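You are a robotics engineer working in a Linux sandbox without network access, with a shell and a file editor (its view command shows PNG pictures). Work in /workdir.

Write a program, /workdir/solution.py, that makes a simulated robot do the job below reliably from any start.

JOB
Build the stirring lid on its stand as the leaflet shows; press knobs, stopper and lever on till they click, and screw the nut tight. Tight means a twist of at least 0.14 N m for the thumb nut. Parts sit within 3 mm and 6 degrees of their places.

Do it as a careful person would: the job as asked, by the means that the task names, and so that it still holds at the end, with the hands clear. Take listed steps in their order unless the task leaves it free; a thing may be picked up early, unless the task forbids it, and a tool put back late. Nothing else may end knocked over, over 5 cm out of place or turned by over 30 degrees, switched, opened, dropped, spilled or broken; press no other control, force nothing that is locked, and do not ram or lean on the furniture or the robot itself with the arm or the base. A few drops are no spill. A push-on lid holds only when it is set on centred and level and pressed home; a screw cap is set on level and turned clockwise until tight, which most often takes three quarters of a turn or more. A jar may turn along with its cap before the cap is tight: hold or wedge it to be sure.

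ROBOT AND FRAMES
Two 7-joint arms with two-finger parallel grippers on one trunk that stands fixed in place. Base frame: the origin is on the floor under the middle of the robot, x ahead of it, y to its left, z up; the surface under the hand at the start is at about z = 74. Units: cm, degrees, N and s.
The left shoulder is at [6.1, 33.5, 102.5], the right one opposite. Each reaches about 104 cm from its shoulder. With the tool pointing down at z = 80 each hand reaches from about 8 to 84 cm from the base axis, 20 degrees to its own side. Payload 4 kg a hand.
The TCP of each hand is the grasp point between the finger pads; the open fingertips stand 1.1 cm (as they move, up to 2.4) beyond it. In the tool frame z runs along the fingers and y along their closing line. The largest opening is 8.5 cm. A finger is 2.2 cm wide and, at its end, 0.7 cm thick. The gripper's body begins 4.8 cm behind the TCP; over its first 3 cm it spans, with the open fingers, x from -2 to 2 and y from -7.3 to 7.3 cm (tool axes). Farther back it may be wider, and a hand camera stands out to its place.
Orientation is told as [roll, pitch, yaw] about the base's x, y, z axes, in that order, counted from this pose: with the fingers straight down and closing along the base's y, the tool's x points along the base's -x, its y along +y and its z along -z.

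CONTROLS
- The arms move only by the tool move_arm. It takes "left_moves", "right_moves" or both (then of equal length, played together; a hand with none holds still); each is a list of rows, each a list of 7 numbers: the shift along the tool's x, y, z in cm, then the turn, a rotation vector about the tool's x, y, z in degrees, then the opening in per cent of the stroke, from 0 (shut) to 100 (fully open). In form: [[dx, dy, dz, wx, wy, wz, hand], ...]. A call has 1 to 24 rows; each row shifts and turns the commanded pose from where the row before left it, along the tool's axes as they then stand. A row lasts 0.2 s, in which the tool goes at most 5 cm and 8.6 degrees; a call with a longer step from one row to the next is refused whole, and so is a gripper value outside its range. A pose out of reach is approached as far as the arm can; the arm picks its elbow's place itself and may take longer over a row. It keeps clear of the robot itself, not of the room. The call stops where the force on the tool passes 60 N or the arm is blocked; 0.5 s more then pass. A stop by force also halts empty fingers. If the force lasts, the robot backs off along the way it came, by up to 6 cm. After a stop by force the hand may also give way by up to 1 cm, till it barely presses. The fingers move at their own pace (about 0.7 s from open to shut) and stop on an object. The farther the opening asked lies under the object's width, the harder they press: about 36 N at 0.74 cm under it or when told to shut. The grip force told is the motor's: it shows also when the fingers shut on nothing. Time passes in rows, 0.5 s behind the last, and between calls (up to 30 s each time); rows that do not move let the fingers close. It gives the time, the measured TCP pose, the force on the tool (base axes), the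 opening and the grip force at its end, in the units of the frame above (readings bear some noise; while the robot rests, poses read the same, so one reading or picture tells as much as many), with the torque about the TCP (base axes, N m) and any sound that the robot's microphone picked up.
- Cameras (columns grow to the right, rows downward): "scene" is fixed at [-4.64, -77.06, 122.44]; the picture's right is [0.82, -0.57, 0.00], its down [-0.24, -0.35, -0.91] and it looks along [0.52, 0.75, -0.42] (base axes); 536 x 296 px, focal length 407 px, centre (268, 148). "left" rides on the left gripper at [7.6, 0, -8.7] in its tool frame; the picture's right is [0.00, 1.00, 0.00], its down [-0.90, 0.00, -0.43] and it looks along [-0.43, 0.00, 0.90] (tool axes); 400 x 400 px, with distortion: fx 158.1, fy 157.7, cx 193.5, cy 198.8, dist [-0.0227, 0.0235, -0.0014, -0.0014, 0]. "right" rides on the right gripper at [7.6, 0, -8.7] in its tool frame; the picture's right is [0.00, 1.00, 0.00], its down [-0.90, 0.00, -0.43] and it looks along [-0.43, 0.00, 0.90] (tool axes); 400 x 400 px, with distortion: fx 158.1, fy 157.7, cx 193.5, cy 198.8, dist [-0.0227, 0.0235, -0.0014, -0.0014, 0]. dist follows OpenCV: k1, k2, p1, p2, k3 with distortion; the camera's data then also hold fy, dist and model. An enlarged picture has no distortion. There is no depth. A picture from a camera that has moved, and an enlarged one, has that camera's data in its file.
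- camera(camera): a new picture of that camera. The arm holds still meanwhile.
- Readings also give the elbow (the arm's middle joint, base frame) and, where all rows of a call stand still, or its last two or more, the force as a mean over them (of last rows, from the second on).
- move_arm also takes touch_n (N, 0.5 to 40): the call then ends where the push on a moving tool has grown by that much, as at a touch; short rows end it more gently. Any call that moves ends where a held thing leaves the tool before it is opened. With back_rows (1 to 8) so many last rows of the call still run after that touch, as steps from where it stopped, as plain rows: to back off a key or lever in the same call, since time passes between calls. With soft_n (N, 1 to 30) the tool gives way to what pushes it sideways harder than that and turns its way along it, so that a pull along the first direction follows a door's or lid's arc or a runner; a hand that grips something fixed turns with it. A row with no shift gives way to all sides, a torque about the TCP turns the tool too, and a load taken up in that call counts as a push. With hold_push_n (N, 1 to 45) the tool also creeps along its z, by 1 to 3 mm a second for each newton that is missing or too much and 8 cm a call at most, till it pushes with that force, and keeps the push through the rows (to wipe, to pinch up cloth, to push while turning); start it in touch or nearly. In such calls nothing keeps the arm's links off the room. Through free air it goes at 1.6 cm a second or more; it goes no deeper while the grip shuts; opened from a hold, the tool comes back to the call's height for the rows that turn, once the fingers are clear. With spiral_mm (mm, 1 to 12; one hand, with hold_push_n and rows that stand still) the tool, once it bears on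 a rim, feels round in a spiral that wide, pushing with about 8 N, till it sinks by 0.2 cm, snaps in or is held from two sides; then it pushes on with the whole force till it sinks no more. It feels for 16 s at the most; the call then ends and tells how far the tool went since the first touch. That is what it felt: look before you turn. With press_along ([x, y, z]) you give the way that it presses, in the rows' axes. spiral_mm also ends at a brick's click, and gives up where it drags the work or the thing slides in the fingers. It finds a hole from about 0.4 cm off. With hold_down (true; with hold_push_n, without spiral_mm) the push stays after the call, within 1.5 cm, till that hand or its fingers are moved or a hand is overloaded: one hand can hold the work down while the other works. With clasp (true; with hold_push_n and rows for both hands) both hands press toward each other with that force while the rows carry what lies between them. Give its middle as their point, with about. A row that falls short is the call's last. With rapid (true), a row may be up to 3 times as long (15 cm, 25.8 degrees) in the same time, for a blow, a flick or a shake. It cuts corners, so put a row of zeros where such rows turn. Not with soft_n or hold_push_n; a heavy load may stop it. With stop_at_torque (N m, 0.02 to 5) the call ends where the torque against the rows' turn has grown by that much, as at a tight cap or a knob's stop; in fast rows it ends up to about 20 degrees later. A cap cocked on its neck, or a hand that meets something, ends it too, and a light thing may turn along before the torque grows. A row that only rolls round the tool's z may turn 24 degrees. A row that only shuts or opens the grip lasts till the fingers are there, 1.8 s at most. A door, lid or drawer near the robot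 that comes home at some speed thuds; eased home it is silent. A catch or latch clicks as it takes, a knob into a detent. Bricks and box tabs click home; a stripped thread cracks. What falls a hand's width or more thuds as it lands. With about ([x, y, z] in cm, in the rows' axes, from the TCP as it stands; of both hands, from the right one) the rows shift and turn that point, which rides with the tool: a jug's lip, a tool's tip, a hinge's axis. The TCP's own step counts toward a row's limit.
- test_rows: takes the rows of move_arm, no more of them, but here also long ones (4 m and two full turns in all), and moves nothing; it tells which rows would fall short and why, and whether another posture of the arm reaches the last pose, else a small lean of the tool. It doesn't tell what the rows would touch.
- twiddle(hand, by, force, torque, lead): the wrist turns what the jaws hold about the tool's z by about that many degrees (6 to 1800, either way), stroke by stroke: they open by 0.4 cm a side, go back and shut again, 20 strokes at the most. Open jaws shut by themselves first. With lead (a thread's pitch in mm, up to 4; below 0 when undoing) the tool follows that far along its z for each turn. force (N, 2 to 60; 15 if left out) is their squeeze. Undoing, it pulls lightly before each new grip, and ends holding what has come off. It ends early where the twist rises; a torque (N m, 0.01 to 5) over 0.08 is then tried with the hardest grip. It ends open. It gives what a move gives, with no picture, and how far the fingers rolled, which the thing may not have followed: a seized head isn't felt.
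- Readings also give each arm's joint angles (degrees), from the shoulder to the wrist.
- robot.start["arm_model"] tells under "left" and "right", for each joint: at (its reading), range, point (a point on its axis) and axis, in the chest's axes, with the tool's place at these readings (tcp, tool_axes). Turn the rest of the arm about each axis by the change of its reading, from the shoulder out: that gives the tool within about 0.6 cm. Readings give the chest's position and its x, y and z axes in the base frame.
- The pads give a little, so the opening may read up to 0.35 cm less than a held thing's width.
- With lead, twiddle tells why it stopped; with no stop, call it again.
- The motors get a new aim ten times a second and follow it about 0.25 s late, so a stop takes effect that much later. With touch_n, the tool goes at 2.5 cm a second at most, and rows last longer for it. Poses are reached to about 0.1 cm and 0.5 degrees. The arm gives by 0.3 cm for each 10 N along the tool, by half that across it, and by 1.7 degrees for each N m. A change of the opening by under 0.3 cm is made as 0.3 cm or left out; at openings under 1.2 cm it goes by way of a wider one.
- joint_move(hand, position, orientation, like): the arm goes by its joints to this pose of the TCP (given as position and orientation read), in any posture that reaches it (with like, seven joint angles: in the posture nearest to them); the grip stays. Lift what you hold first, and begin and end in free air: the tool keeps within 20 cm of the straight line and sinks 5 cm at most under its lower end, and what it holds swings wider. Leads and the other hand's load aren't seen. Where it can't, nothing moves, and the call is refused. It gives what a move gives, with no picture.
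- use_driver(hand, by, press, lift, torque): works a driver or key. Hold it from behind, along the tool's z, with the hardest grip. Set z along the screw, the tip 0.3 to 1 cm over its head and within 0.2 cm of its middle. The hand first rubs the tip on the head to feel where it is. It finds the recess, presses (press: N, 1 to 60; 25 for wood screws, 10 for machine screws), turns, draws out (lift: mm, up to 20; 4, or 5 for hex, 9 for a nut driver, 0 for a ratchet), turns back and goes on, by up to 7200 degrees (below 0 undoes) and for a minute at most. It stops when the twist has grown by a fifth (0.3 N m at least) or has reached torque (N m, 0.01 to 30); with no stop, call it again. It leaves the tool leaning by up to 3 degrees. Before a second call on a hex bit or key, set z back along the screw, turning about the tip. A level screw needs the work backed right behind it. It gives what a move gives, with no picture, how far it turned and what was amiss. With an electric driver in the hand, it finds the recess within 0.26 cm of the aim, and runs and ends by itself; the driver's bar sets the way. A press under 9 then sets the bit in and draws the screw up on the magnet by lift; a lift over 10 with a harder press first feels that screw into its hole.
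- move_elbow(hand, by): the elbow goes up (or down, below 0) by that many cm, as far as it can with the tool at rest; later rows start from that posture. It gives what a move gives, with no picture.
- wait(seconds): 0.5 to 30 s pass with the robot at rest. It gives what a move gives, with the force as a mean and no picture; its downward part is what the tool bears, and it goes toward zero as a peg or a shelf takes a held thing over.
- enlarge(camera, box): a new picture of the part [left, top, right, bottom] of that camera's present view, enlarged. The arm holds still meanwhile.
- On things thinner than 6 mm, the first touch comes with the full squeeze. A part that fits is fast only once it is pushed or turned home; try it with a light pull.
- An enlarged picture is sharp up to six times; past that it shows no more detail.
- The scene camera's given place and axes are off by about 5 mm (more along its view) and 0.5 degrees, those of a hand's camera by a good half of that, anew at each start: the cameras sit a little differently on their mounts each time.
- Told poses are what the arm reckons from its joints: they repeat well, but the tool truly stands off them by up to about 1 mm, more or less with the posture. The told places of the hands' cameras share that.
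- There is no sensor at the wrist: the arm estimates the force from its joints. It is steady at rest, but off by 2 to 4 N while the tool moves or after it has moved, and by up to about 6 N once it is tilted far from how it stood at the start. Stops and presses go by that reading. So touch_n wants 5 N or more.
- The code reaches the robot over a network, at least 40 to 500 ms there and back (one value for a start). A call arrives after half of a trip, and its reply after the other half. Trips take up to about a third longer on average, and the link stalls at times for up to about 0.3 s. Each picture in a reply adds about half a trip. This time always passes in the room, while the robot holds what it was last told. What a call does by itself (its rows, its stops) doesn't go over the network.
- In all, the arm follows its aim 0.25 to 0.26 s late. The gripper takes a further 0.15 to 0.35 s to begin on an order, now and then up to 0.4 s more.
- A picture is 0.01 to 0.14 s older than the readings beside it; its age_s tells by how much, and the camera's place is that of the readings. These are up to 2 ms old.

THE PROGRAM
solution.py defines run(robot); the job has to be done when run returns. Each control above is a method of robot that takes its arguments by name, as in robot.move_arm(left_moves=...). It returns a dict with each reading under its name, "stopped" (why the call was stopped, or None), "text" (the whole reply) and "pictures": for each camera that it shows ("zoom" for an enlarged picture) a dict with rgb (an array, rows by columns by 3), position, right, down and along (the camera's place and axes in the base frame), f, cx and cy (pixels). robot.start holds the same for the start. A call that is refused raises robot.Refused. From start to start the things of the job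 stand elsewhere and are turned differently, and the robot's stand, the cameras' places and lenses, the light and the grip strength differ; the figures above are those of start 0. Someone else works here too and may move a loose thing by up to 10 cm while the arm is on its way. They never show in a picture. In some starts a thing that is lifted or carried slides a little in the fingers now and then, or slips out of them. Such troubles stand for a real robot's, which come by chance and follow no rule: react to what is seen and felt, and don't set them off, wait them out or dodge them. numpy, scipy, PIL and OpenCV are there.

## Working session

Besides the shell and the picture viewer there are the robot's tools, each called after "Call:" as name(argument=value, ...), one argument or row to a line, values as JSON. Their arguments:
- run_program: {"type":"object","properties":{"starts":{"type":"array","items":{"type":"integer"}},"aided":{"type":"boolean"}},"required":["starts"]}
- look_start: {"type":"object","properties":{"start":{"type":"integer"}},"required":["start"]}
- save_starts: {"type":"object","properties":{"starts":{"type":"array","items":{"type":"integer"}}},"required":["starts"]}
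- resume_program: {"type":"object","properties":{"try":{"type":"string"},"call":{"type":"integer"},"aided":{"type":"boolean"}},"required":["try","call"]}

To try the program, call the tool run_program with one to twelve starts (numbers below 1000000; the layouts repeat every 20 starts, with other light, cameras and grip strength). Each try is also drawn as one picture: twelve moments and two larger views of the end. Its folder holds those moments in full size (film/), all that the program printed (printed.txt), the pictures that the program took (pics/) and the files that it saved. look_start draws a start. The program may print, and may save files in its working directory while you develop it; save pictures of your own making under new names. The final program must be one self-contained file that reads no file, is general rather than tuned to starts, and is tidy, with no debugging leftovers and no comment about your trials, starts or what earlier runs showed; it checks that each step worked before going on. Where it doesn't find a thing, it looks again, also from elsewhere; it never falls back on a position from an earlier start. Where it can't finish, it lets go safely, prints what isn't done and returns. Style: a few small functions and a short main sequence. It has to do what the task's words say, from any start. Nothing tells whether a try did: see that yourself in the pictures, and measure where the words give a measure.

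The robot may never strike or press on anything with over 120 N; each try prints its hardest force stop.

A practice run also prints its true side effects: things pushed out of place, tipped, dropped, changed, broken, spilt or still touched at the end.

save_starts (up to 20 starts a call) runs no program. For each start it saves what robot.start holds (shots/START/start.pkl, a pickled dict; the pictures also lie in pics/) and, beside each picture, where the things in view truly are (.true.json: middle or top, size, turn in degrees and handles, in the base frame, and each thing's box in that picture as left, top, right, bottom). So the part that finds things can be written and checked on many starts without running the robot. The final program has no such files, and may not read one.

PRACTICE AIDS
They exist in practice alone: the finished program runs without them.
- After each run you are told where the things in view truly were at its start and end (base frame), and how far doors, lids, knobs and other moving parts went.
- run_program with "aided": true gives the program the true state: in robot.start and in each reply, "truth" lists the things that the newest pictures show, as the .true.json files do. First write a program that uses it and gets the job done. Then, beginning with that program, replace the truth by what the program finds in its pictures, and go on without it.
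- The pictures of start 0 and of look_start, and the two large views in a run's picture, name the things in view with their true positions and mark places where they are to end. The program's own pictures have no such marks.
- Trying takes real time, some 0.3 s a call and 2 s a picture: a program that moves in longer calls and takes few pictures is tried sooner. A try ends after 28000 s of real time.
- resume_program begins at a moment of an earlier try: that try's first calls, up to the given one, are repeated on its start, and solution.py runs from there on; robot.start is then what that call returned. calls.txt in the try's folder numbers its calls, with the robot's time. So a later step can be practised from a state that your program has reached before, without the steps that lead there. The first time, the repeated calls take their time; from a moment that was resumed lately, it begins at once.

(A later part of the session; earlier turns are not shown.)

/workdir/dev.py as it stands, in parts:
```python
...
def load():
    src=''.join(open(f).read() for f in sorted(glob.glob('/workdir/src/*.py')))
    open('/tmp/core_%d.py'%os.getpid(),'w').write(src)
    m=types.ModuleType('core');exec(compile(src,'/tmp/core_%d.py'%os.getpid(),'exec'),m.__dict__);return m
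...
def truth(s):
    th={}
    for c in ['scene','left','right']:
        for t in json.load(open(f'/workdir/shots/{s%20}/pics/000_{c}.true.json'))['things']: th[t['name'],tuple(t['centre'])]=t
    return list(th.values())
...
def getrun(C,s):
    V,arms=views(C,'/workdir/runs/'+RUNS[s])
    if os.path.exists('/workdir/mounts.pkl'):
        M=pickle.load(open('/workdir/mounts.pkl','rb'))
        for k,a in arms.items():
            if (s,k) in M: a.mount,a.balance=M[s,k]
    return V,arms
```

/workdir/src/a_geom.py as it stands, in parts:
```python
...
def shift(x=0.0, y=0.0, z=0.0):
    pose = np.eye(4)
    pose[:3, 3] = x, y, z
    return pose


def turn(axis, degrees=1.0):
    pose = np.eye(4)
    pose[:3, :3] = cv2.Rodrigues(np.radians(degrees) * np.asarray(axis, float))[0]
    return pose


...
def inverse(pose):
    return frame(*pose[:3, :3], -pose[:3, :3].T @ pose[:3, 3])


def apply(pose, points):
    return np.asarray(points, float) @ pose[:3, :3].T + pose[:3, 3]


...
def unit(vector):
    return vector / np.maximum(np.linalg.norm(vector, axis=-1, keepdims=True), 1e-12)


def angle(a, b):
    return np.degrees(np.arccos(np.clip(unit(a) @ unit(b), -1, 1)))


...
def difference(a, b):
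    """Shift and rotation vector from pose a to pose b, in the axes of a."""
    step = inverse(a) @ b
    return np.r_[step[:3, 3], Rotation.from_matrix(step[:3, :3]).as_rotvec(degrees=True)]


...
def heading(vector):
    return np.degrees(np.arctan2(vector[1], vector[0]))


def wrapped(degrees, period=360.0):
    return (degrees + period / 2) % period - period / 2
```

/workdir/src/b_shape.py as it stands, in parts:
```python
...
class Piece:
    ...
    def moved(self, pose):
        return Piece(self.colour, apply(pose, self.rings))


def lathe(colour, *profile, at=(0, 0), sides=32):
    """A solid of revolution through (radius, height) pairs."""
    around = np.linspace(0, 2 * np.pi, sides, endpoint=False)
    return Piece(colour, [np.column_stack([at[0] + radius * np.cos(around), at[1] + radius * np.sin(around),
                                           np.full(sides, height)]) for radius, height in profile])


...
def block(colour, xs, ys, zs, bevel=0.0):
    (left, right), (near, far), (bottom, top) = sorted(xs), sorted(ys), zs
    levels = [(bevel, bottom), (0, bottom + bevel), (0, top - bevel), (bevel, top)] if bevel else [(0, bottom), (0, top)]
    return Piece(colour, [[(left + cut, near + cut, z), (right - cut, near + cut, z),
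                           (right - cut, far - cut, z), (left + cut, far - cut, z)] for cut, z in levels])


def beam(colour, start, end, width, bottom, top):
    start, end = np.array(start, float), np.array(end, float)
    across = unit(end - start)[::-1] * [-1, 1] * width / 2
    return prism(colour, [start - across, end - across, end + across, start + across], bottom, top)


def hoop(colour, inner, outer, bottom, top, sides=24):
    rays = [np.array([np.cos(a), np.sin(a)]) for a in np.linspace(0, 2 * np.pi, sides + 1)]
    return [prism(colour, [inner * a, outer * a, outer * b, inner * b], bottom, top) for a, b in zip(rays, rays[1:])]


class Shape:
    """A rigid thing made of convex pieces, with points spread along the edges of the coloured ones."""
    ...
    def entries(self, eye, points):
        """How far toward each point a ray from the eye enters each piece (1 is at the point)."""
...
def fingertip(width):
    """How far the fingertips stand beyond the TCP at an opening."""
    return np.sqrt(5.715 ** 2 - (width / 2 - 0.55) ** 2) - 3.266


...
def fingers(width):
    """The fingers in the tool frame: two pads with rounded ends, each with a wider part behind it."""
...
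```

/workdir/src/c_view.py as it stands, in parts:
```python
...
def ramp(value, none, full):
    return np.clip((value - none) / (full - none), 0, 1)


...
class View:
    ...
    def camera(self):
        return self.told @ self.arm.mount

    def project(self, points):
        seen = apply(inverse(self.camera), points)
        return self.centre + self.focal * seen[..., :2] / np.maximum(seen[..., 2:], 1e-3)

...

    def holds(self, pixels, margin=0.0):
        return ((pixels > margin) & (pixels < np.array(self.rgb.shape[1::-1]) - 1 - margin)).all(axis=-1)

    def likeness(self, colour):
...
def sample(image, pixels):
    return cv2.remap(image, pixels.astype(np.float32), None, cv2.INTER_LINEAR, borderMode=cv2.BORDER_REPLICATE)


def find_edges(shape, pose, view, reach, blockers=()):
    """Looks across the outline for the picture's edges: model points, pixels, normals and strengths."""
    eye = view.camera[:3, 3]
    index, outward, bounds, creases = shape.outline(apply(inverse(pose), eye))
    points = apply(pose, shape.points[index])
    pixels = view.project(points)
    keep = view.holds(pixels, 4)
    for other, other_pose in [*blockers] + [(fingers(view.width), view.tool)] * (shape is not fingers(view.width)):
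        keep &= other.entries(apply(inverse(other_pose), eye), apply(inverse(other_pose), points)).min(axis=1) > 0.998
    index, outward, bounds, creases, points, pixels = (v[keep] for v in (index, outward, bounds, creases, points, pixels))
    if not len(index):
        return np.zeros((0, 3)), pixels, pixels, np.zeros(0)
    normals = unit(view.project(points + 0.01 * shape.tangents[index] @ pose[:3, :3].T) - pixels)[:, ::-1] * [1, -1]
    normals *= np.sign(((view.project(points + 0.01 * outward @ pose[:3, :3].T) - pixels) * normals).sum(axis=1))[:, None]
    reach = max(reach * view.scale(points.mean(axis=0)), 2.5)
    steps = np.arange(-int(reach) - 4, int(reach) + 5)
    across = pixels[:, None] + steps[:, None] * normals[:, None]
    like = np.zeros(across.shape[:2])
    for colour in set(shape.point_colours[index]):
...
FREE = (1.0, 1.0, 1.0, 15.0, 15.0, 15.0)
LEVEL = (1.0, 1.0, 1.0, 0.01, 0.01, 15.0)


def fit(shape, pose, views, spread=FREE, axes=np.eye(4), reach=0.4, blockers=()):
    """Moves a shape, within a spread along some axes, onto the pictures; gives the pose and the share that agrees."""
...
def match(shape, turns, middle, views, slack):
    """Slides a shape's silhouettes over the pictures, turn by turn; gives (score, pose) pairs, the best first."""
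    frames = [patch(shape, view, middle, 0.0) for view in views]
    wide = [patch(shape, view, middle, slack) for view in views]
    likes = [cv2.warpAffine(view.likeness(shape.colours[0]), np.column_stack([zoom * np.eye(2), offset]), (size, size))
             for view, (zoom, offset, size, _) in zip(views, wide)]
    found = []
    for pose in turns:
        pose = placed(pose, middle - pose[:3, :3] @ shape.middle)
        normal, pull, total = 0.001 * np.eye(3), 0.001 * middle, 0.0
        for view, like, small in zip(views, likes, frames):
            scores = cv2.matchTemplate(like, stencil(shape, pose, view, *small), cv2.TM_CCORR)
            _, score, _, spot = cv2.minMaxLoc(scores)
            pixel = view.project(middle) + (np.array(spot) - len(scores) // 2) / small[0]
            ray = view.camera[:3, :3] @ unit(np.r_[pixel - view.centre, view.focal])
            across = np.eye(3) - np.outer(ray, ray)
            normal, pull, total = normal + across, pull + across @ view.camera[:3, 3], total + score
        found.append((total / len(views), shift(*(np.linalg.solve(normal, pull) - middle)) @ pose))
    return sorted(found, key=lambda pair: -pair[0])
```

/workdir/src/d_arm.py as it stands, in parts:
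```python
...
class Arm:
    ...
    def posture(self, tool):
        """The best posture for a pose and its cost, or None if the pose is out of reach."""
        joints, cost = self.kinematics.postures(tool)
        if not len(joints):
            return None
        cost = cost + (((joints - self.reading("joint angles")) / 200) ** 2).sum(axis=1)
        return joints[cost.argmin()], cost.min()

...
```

View /workdir/v/a.png

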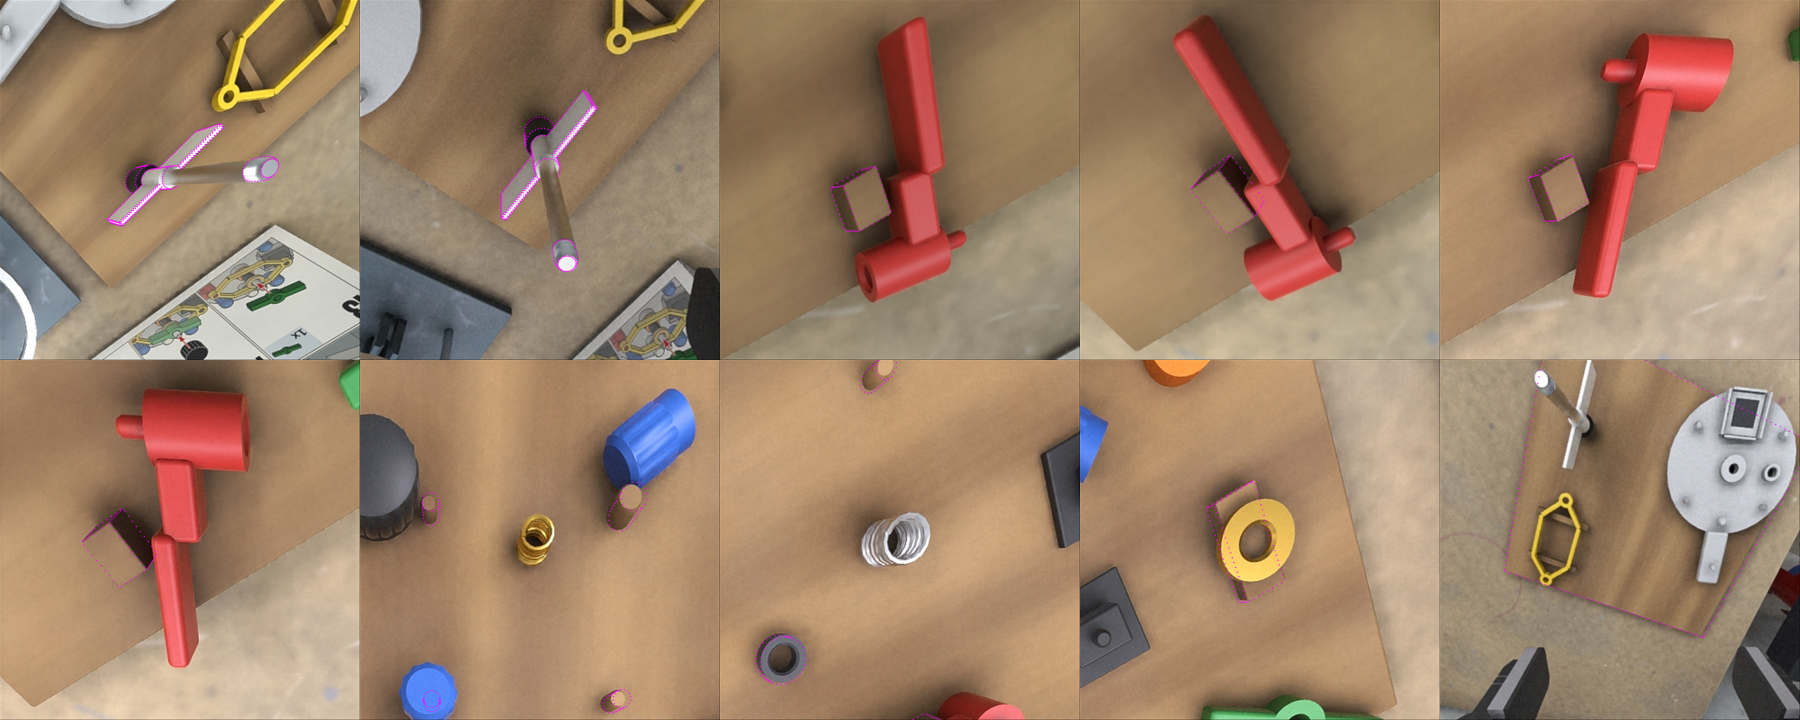

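```bash
cd /workdir
cat > src/e_parts.py <<'E'


# ------------------------------------------------------------------------------------------ parts

class Kind:
    """What is known of a sort of thing: its shape, its symmetry, how it may lie and where to hold it.

    A grip is (middle, closing axis, width, half sizes of the touched patch); the first is the best.
    `rests` are the tilts in which it lies on a flat top, upright first; `leans` are others it may have.
    `hole` is the radius of a blind hole in its underside, if only that tells its two ends apart.
    """

    def __init__(self, name, shape, spins=1, flips=False, rests=(), leans=(), grips=(), hole=0.0):
        self.name, self.shape, self.grips, self.hole = name, shape, grips, hole
        self.round = spins > 4
        self.rests, self.leans = [np.eye(4), *rests], list(leans)
        self.flip = shift(z=shape.corners[:, 2].max() + shape.corners[:, 2].min()) @ turn(X, 180)
        self.symmetries = np.array([turn(Z, 360 * spin / spins) @ flip for spin in range(spins)
                                    for flip in [np.eye(4), self.flip][:1 + flips]])


def turned(name, pieces, width, band, flips=False, hole=0.0, **looks):
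    """A round part, held by a band of its side or from end to end."""
    shape = Shape(pieces, 0.1, **looks)
    height, (low, high) = 2 * shape.middle[2], band
    return Kind(name, shape, 24, flips, hole=hole, rests=[turn(Y, tilt) for tilt in (90, 180)[:2 - flips]],
                leans=[turn(Y, tilt) for tilt in (45, 135)[:2 - flips]],
                grips=[((0, 0, (low + high) / 2), Y, width, (0, 0, (high - low) / 2)),
                       ((0, 0, height / 2), Z, height, (width / 4, width / 4, 0))])


def pin(colour, radius, bottom, top, at=(0, 0)):
    return lathe(colour, (radius, bottom), (radius, top - 0.12), (radius - 0.08, top), at=at, sides=16)


def radial_grips(height, width, half):
    return [((0, 0, height), turn(Z, yaw)[:3, 1], width, (0, 0, half)) for yaw in range(0, 180, 15)]


PAIR = (-1, 1)
SIDES = [turn(X, 90), turn(X, -90), turn(X, 180)]
KNOB_PINS = [(3.0, 3.8), (-3.0, 3.8), (-3.0, -3.8), (3.0, -3.8)]

STAND = Kind("stand", Shape([
    block("slate", (-7.25, 9.75), (-7, 7), (0, 0.8), 0.06), *hoop("white", 5.02, 5.75, 7.98, 8.0),
    *[block("yellow", (6.4, 7.3), (1.3 * side, 1.8 * side), (8.1, 8.9)) for side in PAIR],
    block("", (6.4, 7.3), (-2, 2), (0.8, 8.1)), rod("", 1.0, 0.8, 2.7, sides=12),
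    *[block("", (2.3 * side, 3.3 * side), (-0.8, 0.8), (0.8, 4.0)) for side in PAIR],
    *[rod("", 0.3, 0.8, 7.4, (3.8 * x, 3.8 * y), 8) for x in PAIR for y in PAIR]], 0.4, creases=False))
SMALL_BOARD = Kind("board of small parts", Shape([
    block("wood", (-10.95, 10.95), (-10.95, 10.95), (0, 1.2), 0.05), rod("dark", 0.75, 1.2, 1.95, (3.46, -7.8), 16),
    *[rod("", 0.25, 1.2, 2.05, (-7.53, y), 12) for y in (-7.8, -2.6, 2.6, 7.8)],
    rod("", 0.36, 1.2, 2.4, (-2.03, 2.6), 12), rod("", 0.26, 1.2, 2.25, (-2.03, -2.6), 12),
    block("", (1.96, 4.96), (7.2, 8.4), (1.2, 1.9)), block("", (7.77, 9.15), (-5, -4), (1.2, 2.4))], 0.5, creases=False))
LARGE_BOARD = Kind("board of large parts", Shape([
    block("wood", (-12.7, 12.7), (-11.45, 11.45), (0, 1.2), 0.05), rod("dark", 0.88, 1.2, 3.25, (7.7, -4.97), 16),
    *[block("", (5.0, 10.4), (y - 0.3, y + 0.3), (1.2, 2.0)) for y in (3.45, 8.25)]], 0.5, creases=False))
LEAFLET = Kind("leaflet", Shape([block("white", (0, 0.2), (-21, 21), (z, z + 2)).moved(turn(Y, 30))
                                 for z in range(0, 30, 2)], 1.0, creases=False))

PADDLE = Kind("paddle", Shape([
    block("white", (-3.58, 3.58), (-0.15, 0.15), (2.35, 5.2), 0.05), rod("white", 0.6, 2.4, 5.7, sides=16),
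    lathe("white", (0.4, 12.6), (0.4, 13.3), (0.3, 13.5), sides=16), rod("", 0.39, 0, 12.7, sides=16)], 0.15, sheen=0.3),
    spins=2, leans=[turn(X, 90)], grips=radial_grips(11.6, 0.8, 1.5))
LID = Kind("lid", Shape([
    rod("white", 5.9, 0.7, 1.3, sides=48), block("white", (5.7, 11.2), (-1.1, 1.1), (0.8, 1.8), 0.1),
    rod("white", 1.1, 1.2, 2.1), rod("white", 0.7, 1.2, 2.1, (0, 3.6), 24), rod("", 4.95, 0, 0.7),
    *[pin("white", 0.3, 1.2, 2.3, at) for at in KNOB_PINS], pin("white", 0.35, 1.2, 2.5, (4.6, 0)),
    pin("white", 0.25, 1.7, 2.8, (9.2, 0)), block("dark", (-5.2, -3.2), (-1, 1), (1.89, 1.9)),
    block("", (-5.7, -2.5), (-1.5, 1.5), (1.2, 1.5)),
    *[block("", (-5.75, -2.45), (1.5 * side, 1.78 * side), (1.2, 2.3)) for side in PAIR],
    *[block("", (1.55 * side - 4.1, 1.75 * side - 4.1), (-1.4, 1.4), (1.2, 2.1)) for side in PAIR]], 0.2),
    grips=radial_grips(1.7, 2.2, 0.4) + [((9.8, 0, 1.3), Y, 2.2, (1.0, 0, 0.4))])
KNOB = turned("knob", [lathe("blue", (0.79, 0.53), (0.79, 1.73), (0.58, 1.95)), rod("blue", 0.755, 0, 0.7)],
              1.5, (0.2, 1.75), hole=0.33)
STOPPER = turned("stopper", [lathe("white", (0.655, 0.75), (0.655, 2.07), (0.53, 2.18)),
                             lathe("white", (0.29, 0), (0.38, 0.16), (0.38, 0.75))], 1.3, (0.8, 2.05))
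SHUTTER = Kind("shutter", Shape([
    block("dark", (-1.5, 1.5), (-1.4, 1.4), (0, 0.3)), block("dark", (-0.83, 0.83), (-0.58, 0.58), (0.2, 1.6)),
    pin("dark", 0.24, 1.5, 2.5)], 0.12), spins=2, leans=[turn(axis, tilt) for axis in (X, Y) for tilt in (60, 120)],
    grips=[((0, 0, 1.0), Y, 1.2, (0.8, 0, 0.55)), ((0, 0, 1.0), X, 1.7, (0, 0.55, 0.55))])
SHORT_SPRING = turned("short spring", [rod("gold coil", 0.46, 0.02, 1.13)], 1.0, (0.05, 1.1), flips=True, creases=False)
LEVER = Kind("lever", Shape([
    rod("red", 0.8, 0, 2.2), pin("red", 0.245, 2.1, 3.0), block("red", (0.5, 2.37), (-0.69, 0.69), (1.21, 2.08), 0.06),
    block("red", (2.25, 5.78), (-0.88, 0.88), (1.84, 2.38), 0.06)], 0.15),
    rests=[turn(Y, 20.3), *SIDES[:2]], leans=SIDES[2:],
    grips=[((0, 0, 1.2), Y, 1.6, (0, 0, 0.95)), ((2.5, 0, 1.8), X, 6.6, (0, 0.3, 0.5))])
SEAL = turned("seal", [rod("orange", 0.96, 0, 0.8)], 1.9, (0, 0.8), flips=True)
LONG_SPRING = turned("long spring", [rod("steel coil", 0.64, 0.08, 1.72)], 1.4, (0.1, 1.7), flips=True, creases=False)
LINK = Kind("link frame", Shape([
    *[rod("yellow", 0.66, 0, 0.7, (4.35 * end, 0), 24) for end in PAIR],
    *[beam("yellow", (3.95 * x, 0.41 * y), (2.2 * x, 1.9 * y), 0.38, 0, 0.68) for x in PAIR for y in PAIR],
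    *[beam("yellow", (-2.2, 1.9 * y), (2.2, 1.9 * y), 0.38, 0, 0.68) for y in PAIR]], 0.25),
    spins=2, flips=True, leans=SIDES[:1], grips=[((0, 0, 0.35), Y, 4.2, (1.5, 0, 0.35))])
WASHER = turned("washer", [rod("yellow", 1.06, 0, 0.4)], 2.1, (0, 0.4), flips=True, sheen=0.55)
BAR = Kind("drive bar", Shape([
    rod("green", 0.9, 0, 1.0), block("green", (-2.96, 2.96), (-0.37, 0.37), (0.01, 0.99))], 0.15),
    spins=2, flips=True, leans=SIDES[:1],
    grips=[((0, 0, 0.5), Y, 1.8, (0, 0, 0.5)), ((0, 0, 0.5), X, 6.0, (0, 0.35, 0.45))])
NUT = turned("thumb nut", [lathe("dark", (1.19, 0), (1.22, 1.5), (0.85, 1.68))], 2.4, (0.1, 1.5), hole=0.42, sheen=0.55)


class Thing:
    """A thing on the table and where it was last seen."""

    def __init__(self, kind, pose=None):
        self.kind, self.shape, self.pose = kind, kind.shape, pose
        self.fitted = False

    @property
    def middle(self):
        return apply(self.pose, self.shape.middle)


def hand_boxes(width):
    """Boxes round the gripper in the tool frame: the fingertips, and all that is behind them."""
    half, tip = width / 2, fingertip(width)
    tips = [((-1.1, half, tip - 3.75), (1.1, half + 0.68, tip)), ((-0.8, half, tip - 3.75), (0.8, half + 1.35, tip - 0.45))]
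    rest = [((-1.95, half + 0.3, tip - 7.0), (1.95, half + 3.3, tip - 3.7)), ((-2.0, 0, -10.0), (2.0, 7.3, -4.5)),
            ((-5.2, 0, -13.0), (3.8, 3.8, -7.9)), ((3.8, 0, -11.7), (10.2, 2.0, -7.9)),
            ((-4.5, 0, -17.0), (8.3, 4.5, -13.0)), ((-4.7, 0, -37.0), (4.7, 4.7, -17.0))]
    return np.array(tips), np.array(rest)


@functools.cache
def hand_points(width):
    """Points over the surface of the fingertips, and over that of the rest of the hand."""
    def cover(boxes, spacing):
        found = []
        for low, high in boxes:
            axes = [np.linspace(a, b, int((b - a) / spacing) + 2) for a, b in zip(low, high)]
            grid = np.stack(np.meshgrid(*axes), axis=-1).reshape(-1, 3)
            found.append(grid[((grid == low) | (grid == high)).any(axis=1)])
        return np.vstack(found + [points * [1, -1, 1] for points in found])

    tips, rest = hand_boxes(width)
    return cover(tips, 0.45), cover(rest, 2.2)


class Relief:
    """How high things stand over each spot of the table, as they are and widened by three margins."""

    CORNER, CELL, SIZE = np.array([5.0, -90.0]), 0.1, (1900, 950)
    EXACT, TIGHT, EASY, LOOSE = range(4)

    def __init__(self, things, table):
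        exact = np.full(self.SIZE, table, np.float32)
        pieces = [apply(thing.pose, piece.corners) for thing in things for piece in thing.shape.pieces]
        for corners in sorted(pieces, key=lambda corners: corners[:, 2].max()):
            cells = (16 * (corners[:, :2] - self.CORNER) / self.CELL).astype(np.int32)
            cv2.fillConvexPoly(exact, cv2.convexHull(cells), float(corners[:, 2].max()), cv2.LINE_4, 4)
        discs = [cv2.getStructuringElement(cv2.MORPH_ELLIPSE, (size, size)) for size in (3, 9)]
        self.maps = [exact, *[cv2.dilate(exact, disc) for disc in discs], cv2.dilate(exact, np.ones((23, 23)))]

    def height(self, points, margin):
        cells = np.rint((points[..., :2] - self.CORNER) / self.CELL).astype(int)
        return self.maps[margin][np.clip(cells[..., 1], 0, self.SIZE[0] - 1), np.clip(cells[..., 0], 0, self.SIZE[1] - 1)]

    def gaps(self, tools, points, margin):
        """For each pose of the tool, how far the lowest of its points is above what lies under it."""
        spread = points @ tools[:, :3, :3].transpose(0, 2, 1) + tools[:, None, :3, 3]
        return (spread[..., 2] - self.height(spread, margin)).min(axis=1)
E
cat > src/f_find.py <<'E'


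# ---------------------------------------------------------------------------------- telling things

def candidates(kind, views, level):
    """Places where the pictures show a patch of a kind's colour and about its size."""
    own = np.vstack([piece.corners for piece in kind.shape.pieces if piece.colour == kind.shape.colours[0]])
    radius = np.sort(np.ptp(own, axis=0))[1] / 2
    found = []
    for view in views:
        eye = view.camera[:3, 3]
        shrink = min(4 * (eye[2] - level) / (radius * view.focal), 1.0)
        like = cv2.resize(view.likeness(kind.shape.colours[0]), None, fx=shrink, fy=shrink, interpolation=cv2.INTER_AREA)
        blob = cv2.GaussianBlur(like, (0, 0), 2.5) - cv2.GaussianBlur(like, (0, 0), 6.0)
        for row, column in np.argwhere((blob == cv2.dilate(blob, np.ones((7, 7)))) & (blob > 0.06)):
            ray = view.ray((np.array([column, row]) + 0.5) / shrink - 0.5)
            point = eye + ray * (level - eye[2]) / ray[2]
            if ray[2] < -0.4 and view.shows(point[None])[0]:
                found.append((blob[row, column], point))
    places = []
    for _, point in sorted(found, key=lambda pair: -pair[0]):
        if all(np.linalg.norm(point - other) > max(radius, 1.0) for other in places):
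            places.append(point)
    return places


def attitudes(kind, tilt, step=15):
    """A tilt turned to every heading that makes a difference."""
    if kind.round and abs(tilt[2, 2]) > 0.99:
        return [tilt]
    return [turn(Z, yaw) @ tilt for yaw in range(0, 360, step)]


def hole_shows(kind, pose, views, blockers):
    """Evidence that the end which the pose takes for the underside is the one with the hole."""
    circle = np.array([turn(Z, yaw)[:3, 0] for yaw in range(0, 360, 20)])
    radius, evidence = kind.shape.corners[:, 0].max(), 0.0
    for view, (sign, end) in itertools.product(views, ((1, pose), (-1, pose @ kind.flip))):
        facing = unit(view.camera[:3, 3] - end[:3, 3]) @ -end[:3, 2]
        inner, outer = apply(end, 0.5 * kind.hole * circle), apply(end, 0.72 * radius * circle)
        if facing > 0.3 and view.shows(inner, blockers).all():
            shade = [np.median(np.log(sample(view.smooth, view.project(ring)[None]).sum(axis=2) + 10))
                     for ring in (inner, outer[view.shows(outer, blockers)])]
            evidence += sign * facing ** 2 * np.clip(shade[1] - shade[0] - 0.15, -0.2, 0.3)
    return evidence


def seated(kind, pose, views, relief, blockers):
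    """Fits a thing without changing its tilt, set down on the top that it is nearest to."""
    pose, _ = fit(kind.shape, pose, views, LEVEL, reach=0.5, blockers=blockers)
    corners = apply(pose, kind.shape.corners)
    foot = corners[:, 2].min()
    drops = relief.height(corners[corners[:, 2] < foot + 0.05], Relief.EXACT) - foot
    drop = drops[abs(drops).argmin()]
    if abs(drop) > 0.35:
        return pose, fit(kind.shape, pose, views, LEVEL, reach=0.2, blockers=blockers)[1] - 0.15
    return fit(kind.shape, shift(z=drop) @ pose, views, SLIDING, reach=0.2, blockers=blockers)


def recognise(kind, middle, views, slack, relief, blockers):
    """The likeliest pose of a thing of this kind near a point, and how well it explains the pictures."""
    ranked = [match(kind.shape, attitudes(kind, tilt), middle, views, slack) for tilt in kind.rests + kind.leans]
    best = max(ranks[0][0] for ranks in ranked)
    tried = []
    for number, ranks in enumerate(ranked):
        rivals = [rank for rank in ranks if np.linalg.norm(difference(ranks[0][1], rank[1])[3:]) > 50]
        for score, pose in ranks[:1] + rivals[:3 * (not kind.round)]:
            if score < 0.85 * best:
                continue
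            if number < len(kind.rests):
                tried.append(seated(kind, pose, views, relief, blockers))
            pose, share = fit(kind.shape, pose, views, blockers=blockers)
            tried.append((pose, share - 0.12))
    pose, share = max(tried, key=lambda pair: pair[1])
    return pose, share * ramp(best, 0.2, 0.6)
E
python3 - <<'E'
s=open('/workdir/src/c_view.py').read()
s=s.replace('''    def holds(self, pixels, margin=0.0):
        return ((pixels > margin) & (pixels < np.array(self.rgb.shape[1::-1]) - 1 - margin)).all(axis=-1)
''','''    def ray(self, pixel):
        return self.camera[:3, :3] @ unit(np.r_[pixel - self.centre, self.focal])

    def shows(self, points, blockers=(), through_fingers=False):
        """Which points are in the picture, hidden neither by the fingers nor by the blockers."""
        pixels = self.project(points)
        shown = ((pixels > 4) & (pixels < np.array(self.rgb.shape[1::-1]) - 5)).all(axis=-1)
        for shape, pose in [*blockers] + [(fingers(self.width), self.tool)] * (not through_fingers):
            back = inverse(pose)
            shown[shown] = shape.entries(apply(back, self.camera[:3, 3]), apply(back, points[shown])).min(axis=1) > 0.998
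        return shown
''')
a=s.index('    pixels = view.project(points)\n    keep');b=s.index('    if not len(index)')
s=s[:a]+'''    keep = view.shows(points, blockers, shape is fingers(view.width))
    index, outward, bounds, creases, points = (values[keep] for values in (index, outward, bounds, creases, points))
    pixels = view.project(points)
'''+s[b:]
s=s.replace('''            pixel = view.project(middle) + (np.array(spot) - len(scores) // 2) / small[0]
            ray = view.camera[:3, :3] @ unit(np.r_[pixel - view.centre, view.focal])
''','''            ray = view.ray(view.project(middle) + (np.array(spot) - len(scores) // 2) / small[0])
''')
s=s.replace('LEVEL = (1.0, 1.0, 1.0, 0.01, 0.01, 15.0)\n','LEVEL = (1.0, 1.0, 1.0, 0.01, 0.01, 15.0)\nSLIDING = (1.0, 1.0, 0.001, 0.01, 0.01, 15.0)\n')
open('/workdir/src/c_view.py','w').write(s)
E
cat > t2.py <<'E'
import dev,numpy as np,pickle,time,sys
C=dev.load();np.set_printoptions(precision=2,suppress=True,linewidth=170)
N={'clamp knob':C.KNOB,'vent stopper':C.STOPPER,'spout shutter':C.SHUTTER,'short spring':C.SHORT_SPRING,'thumb lever':C.LEVER,'shaft seal':C.SEAL,'long spring':C.LONG_SPRING,'link frame':C.LINK,'thrust washer':C.WASHER,'drive bar':C.BAR,'thumb nut':C.NUT,'pouring lid':C.LID,'stirring paddle':C.PADDLE}
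TR,TL=pickle.load(open('boards.pkl','rb'))
if __name__=='__main__':
  out={}
  for k,s in enumerate((0,2,4,7,11,13,14,16)):
    V,arms=dev.getrun(C,s);t=[t for t in dev.truth(s) if t['name']=='link frame'][0]
    B=[C.Thing(C.SMALL_BOARD,TR[k]),C.Thing(C.LARGE_BOARD,C.shift(*t['centre'][:2],74)@C.turn(C.Z,t['yaw']+90)@C.shift(-7.7,-5.83))]
    R=C.Relief(B,74);bl=[(b.shape,b.pose) for b in B]
    for t in dev.truth(s):
        if t['name'] not in N or (len(sys.argv)>1 and t['name'] not in sys.argv): continue
        K=N[t['name']];c=np.array(t['centre']);vs=[v for v in V if v.tag==t['name'] and np.linalg.norm(v.project(c)-200)<60]
        t0=time.time();T,sh=C.recognise(K,c+[.3,-.3,.3],vs,1.0,R,bl);ev=0
        if K.hole:
            ev=C.hole_shows(K,T,vs,bl)
            if ev<0: T=T@K.flip
        e=C.apply(T,K.shape.middle)-c;tilt=C.angle(T[:3,2],C.Z)
        bad=abs(e).max()>.15 or min(abs(tilt-t['tilt']),abs(180-tilt-t['tilt']) if len(K.symmetries)in(4,48) else 99)>5 or (not K.round and t['tilt']==0 and abs(C.wrapped(C.heading(T[:3,0])-t['yaw'],180))>2)
        out.setdefault(t['name'],[]).append((sh,time.time()-t0,abs(ev)))
        if bad: print(s,t['name'],'%.2f'%sh,e,'tilt %.0f (%d)'%(tilt,t['tilt']),'yaw %.0f (%d)'%(C.heading(T[:3,0]),t['yaw']),'hole %.2f'%ev)
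  for k,v in out.items(): v=np.array(v);print(k,np.sort(v[:,0])[:9],'%.1fs'%v[:,1].mean(),np.sort(v[:,2])[:6] if v[:,2].any() else '')
E
python3 t2.py
```

```text
0 clamp knob 0.52 [ 0.06 -0.23  0.24] tilt 28 (0) yaw 120 (96) hole 0.27
4 pouring lid 0.44 [-0.1  -0.43 -0.  ] tilt 0 (0) yaw -15 (-5) hole 0.00
7 pouring lid 0.58 [-0.22 -0.09  0.  ] tilt 0 (0) yaw 104 (100) hole 0.00
7 thumb nut 0.77 [0.15 0.   0.02] tilt 90 (90) yaw -177 (-89) hole 0.01
11 clamp knob 0.57 [ 0.19  0.   -0.02] tilt 0 (0) yaw -149 (-112) hole -0.52
13 thumb nut 0.71 [-0.05 -0.02  0.21] tilt 45 (46) yaw -166 (-107) hole 0.22
stirring paddle [0.32 0.49 0.53 0.53 0.56 0.6  0.64 0.65] 0.5s 
pouring lid [0.44 0.58 0.8  0.81 0.82 0.85 0.85 0.86] 0.4s 
spout shutter [0.76 0.78 0.78 0.79 0.81 0.82 0.83 0.84] 0.8s 
short spring [0.79 0.84 0.85 0.93 0.94 0.95 1.  ] 0.3s 
link frame [0.77 0.81 0.87 0.92 0.92 0.93 0.93 0.93] 0.5s 
shaft seal [0.83 0.84 0.85 0.93 0.95 0.95 0.96 0.96] 0.4s 
long spring [0.69 0.69 0.69 0.75 0.75 0.79 0.81 0.85] 0.2s 
thrust washer [1. 1. 1. 1. 1. 1. 1. 1.] 0.2s 
drive bar [0.58 0.66 0.73 0.74 0.74 0.74 0.78 0.87] 0.4s 
clamp knob [0.52 0.52 0.55 0.55 0.56 0.56 0.57 0.61 0.62] 0.8s [0. 0. 0. 0. 0. 0.]
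vent stopper [0.77 0.79 0.85 0.86 0.86 0.88 0.9  0.93] 0.4s 
thumb lever [0.83 0.85 0.92 0.92 0.92 0.92 0.93 0.94] 0.5s 
thumb nut [0.71 0.77 0.85 0.87 0.88 0.9  0.91 0.94] 1.1s [0.01 0.22 0.29 0.53 0.56 0.57]
```

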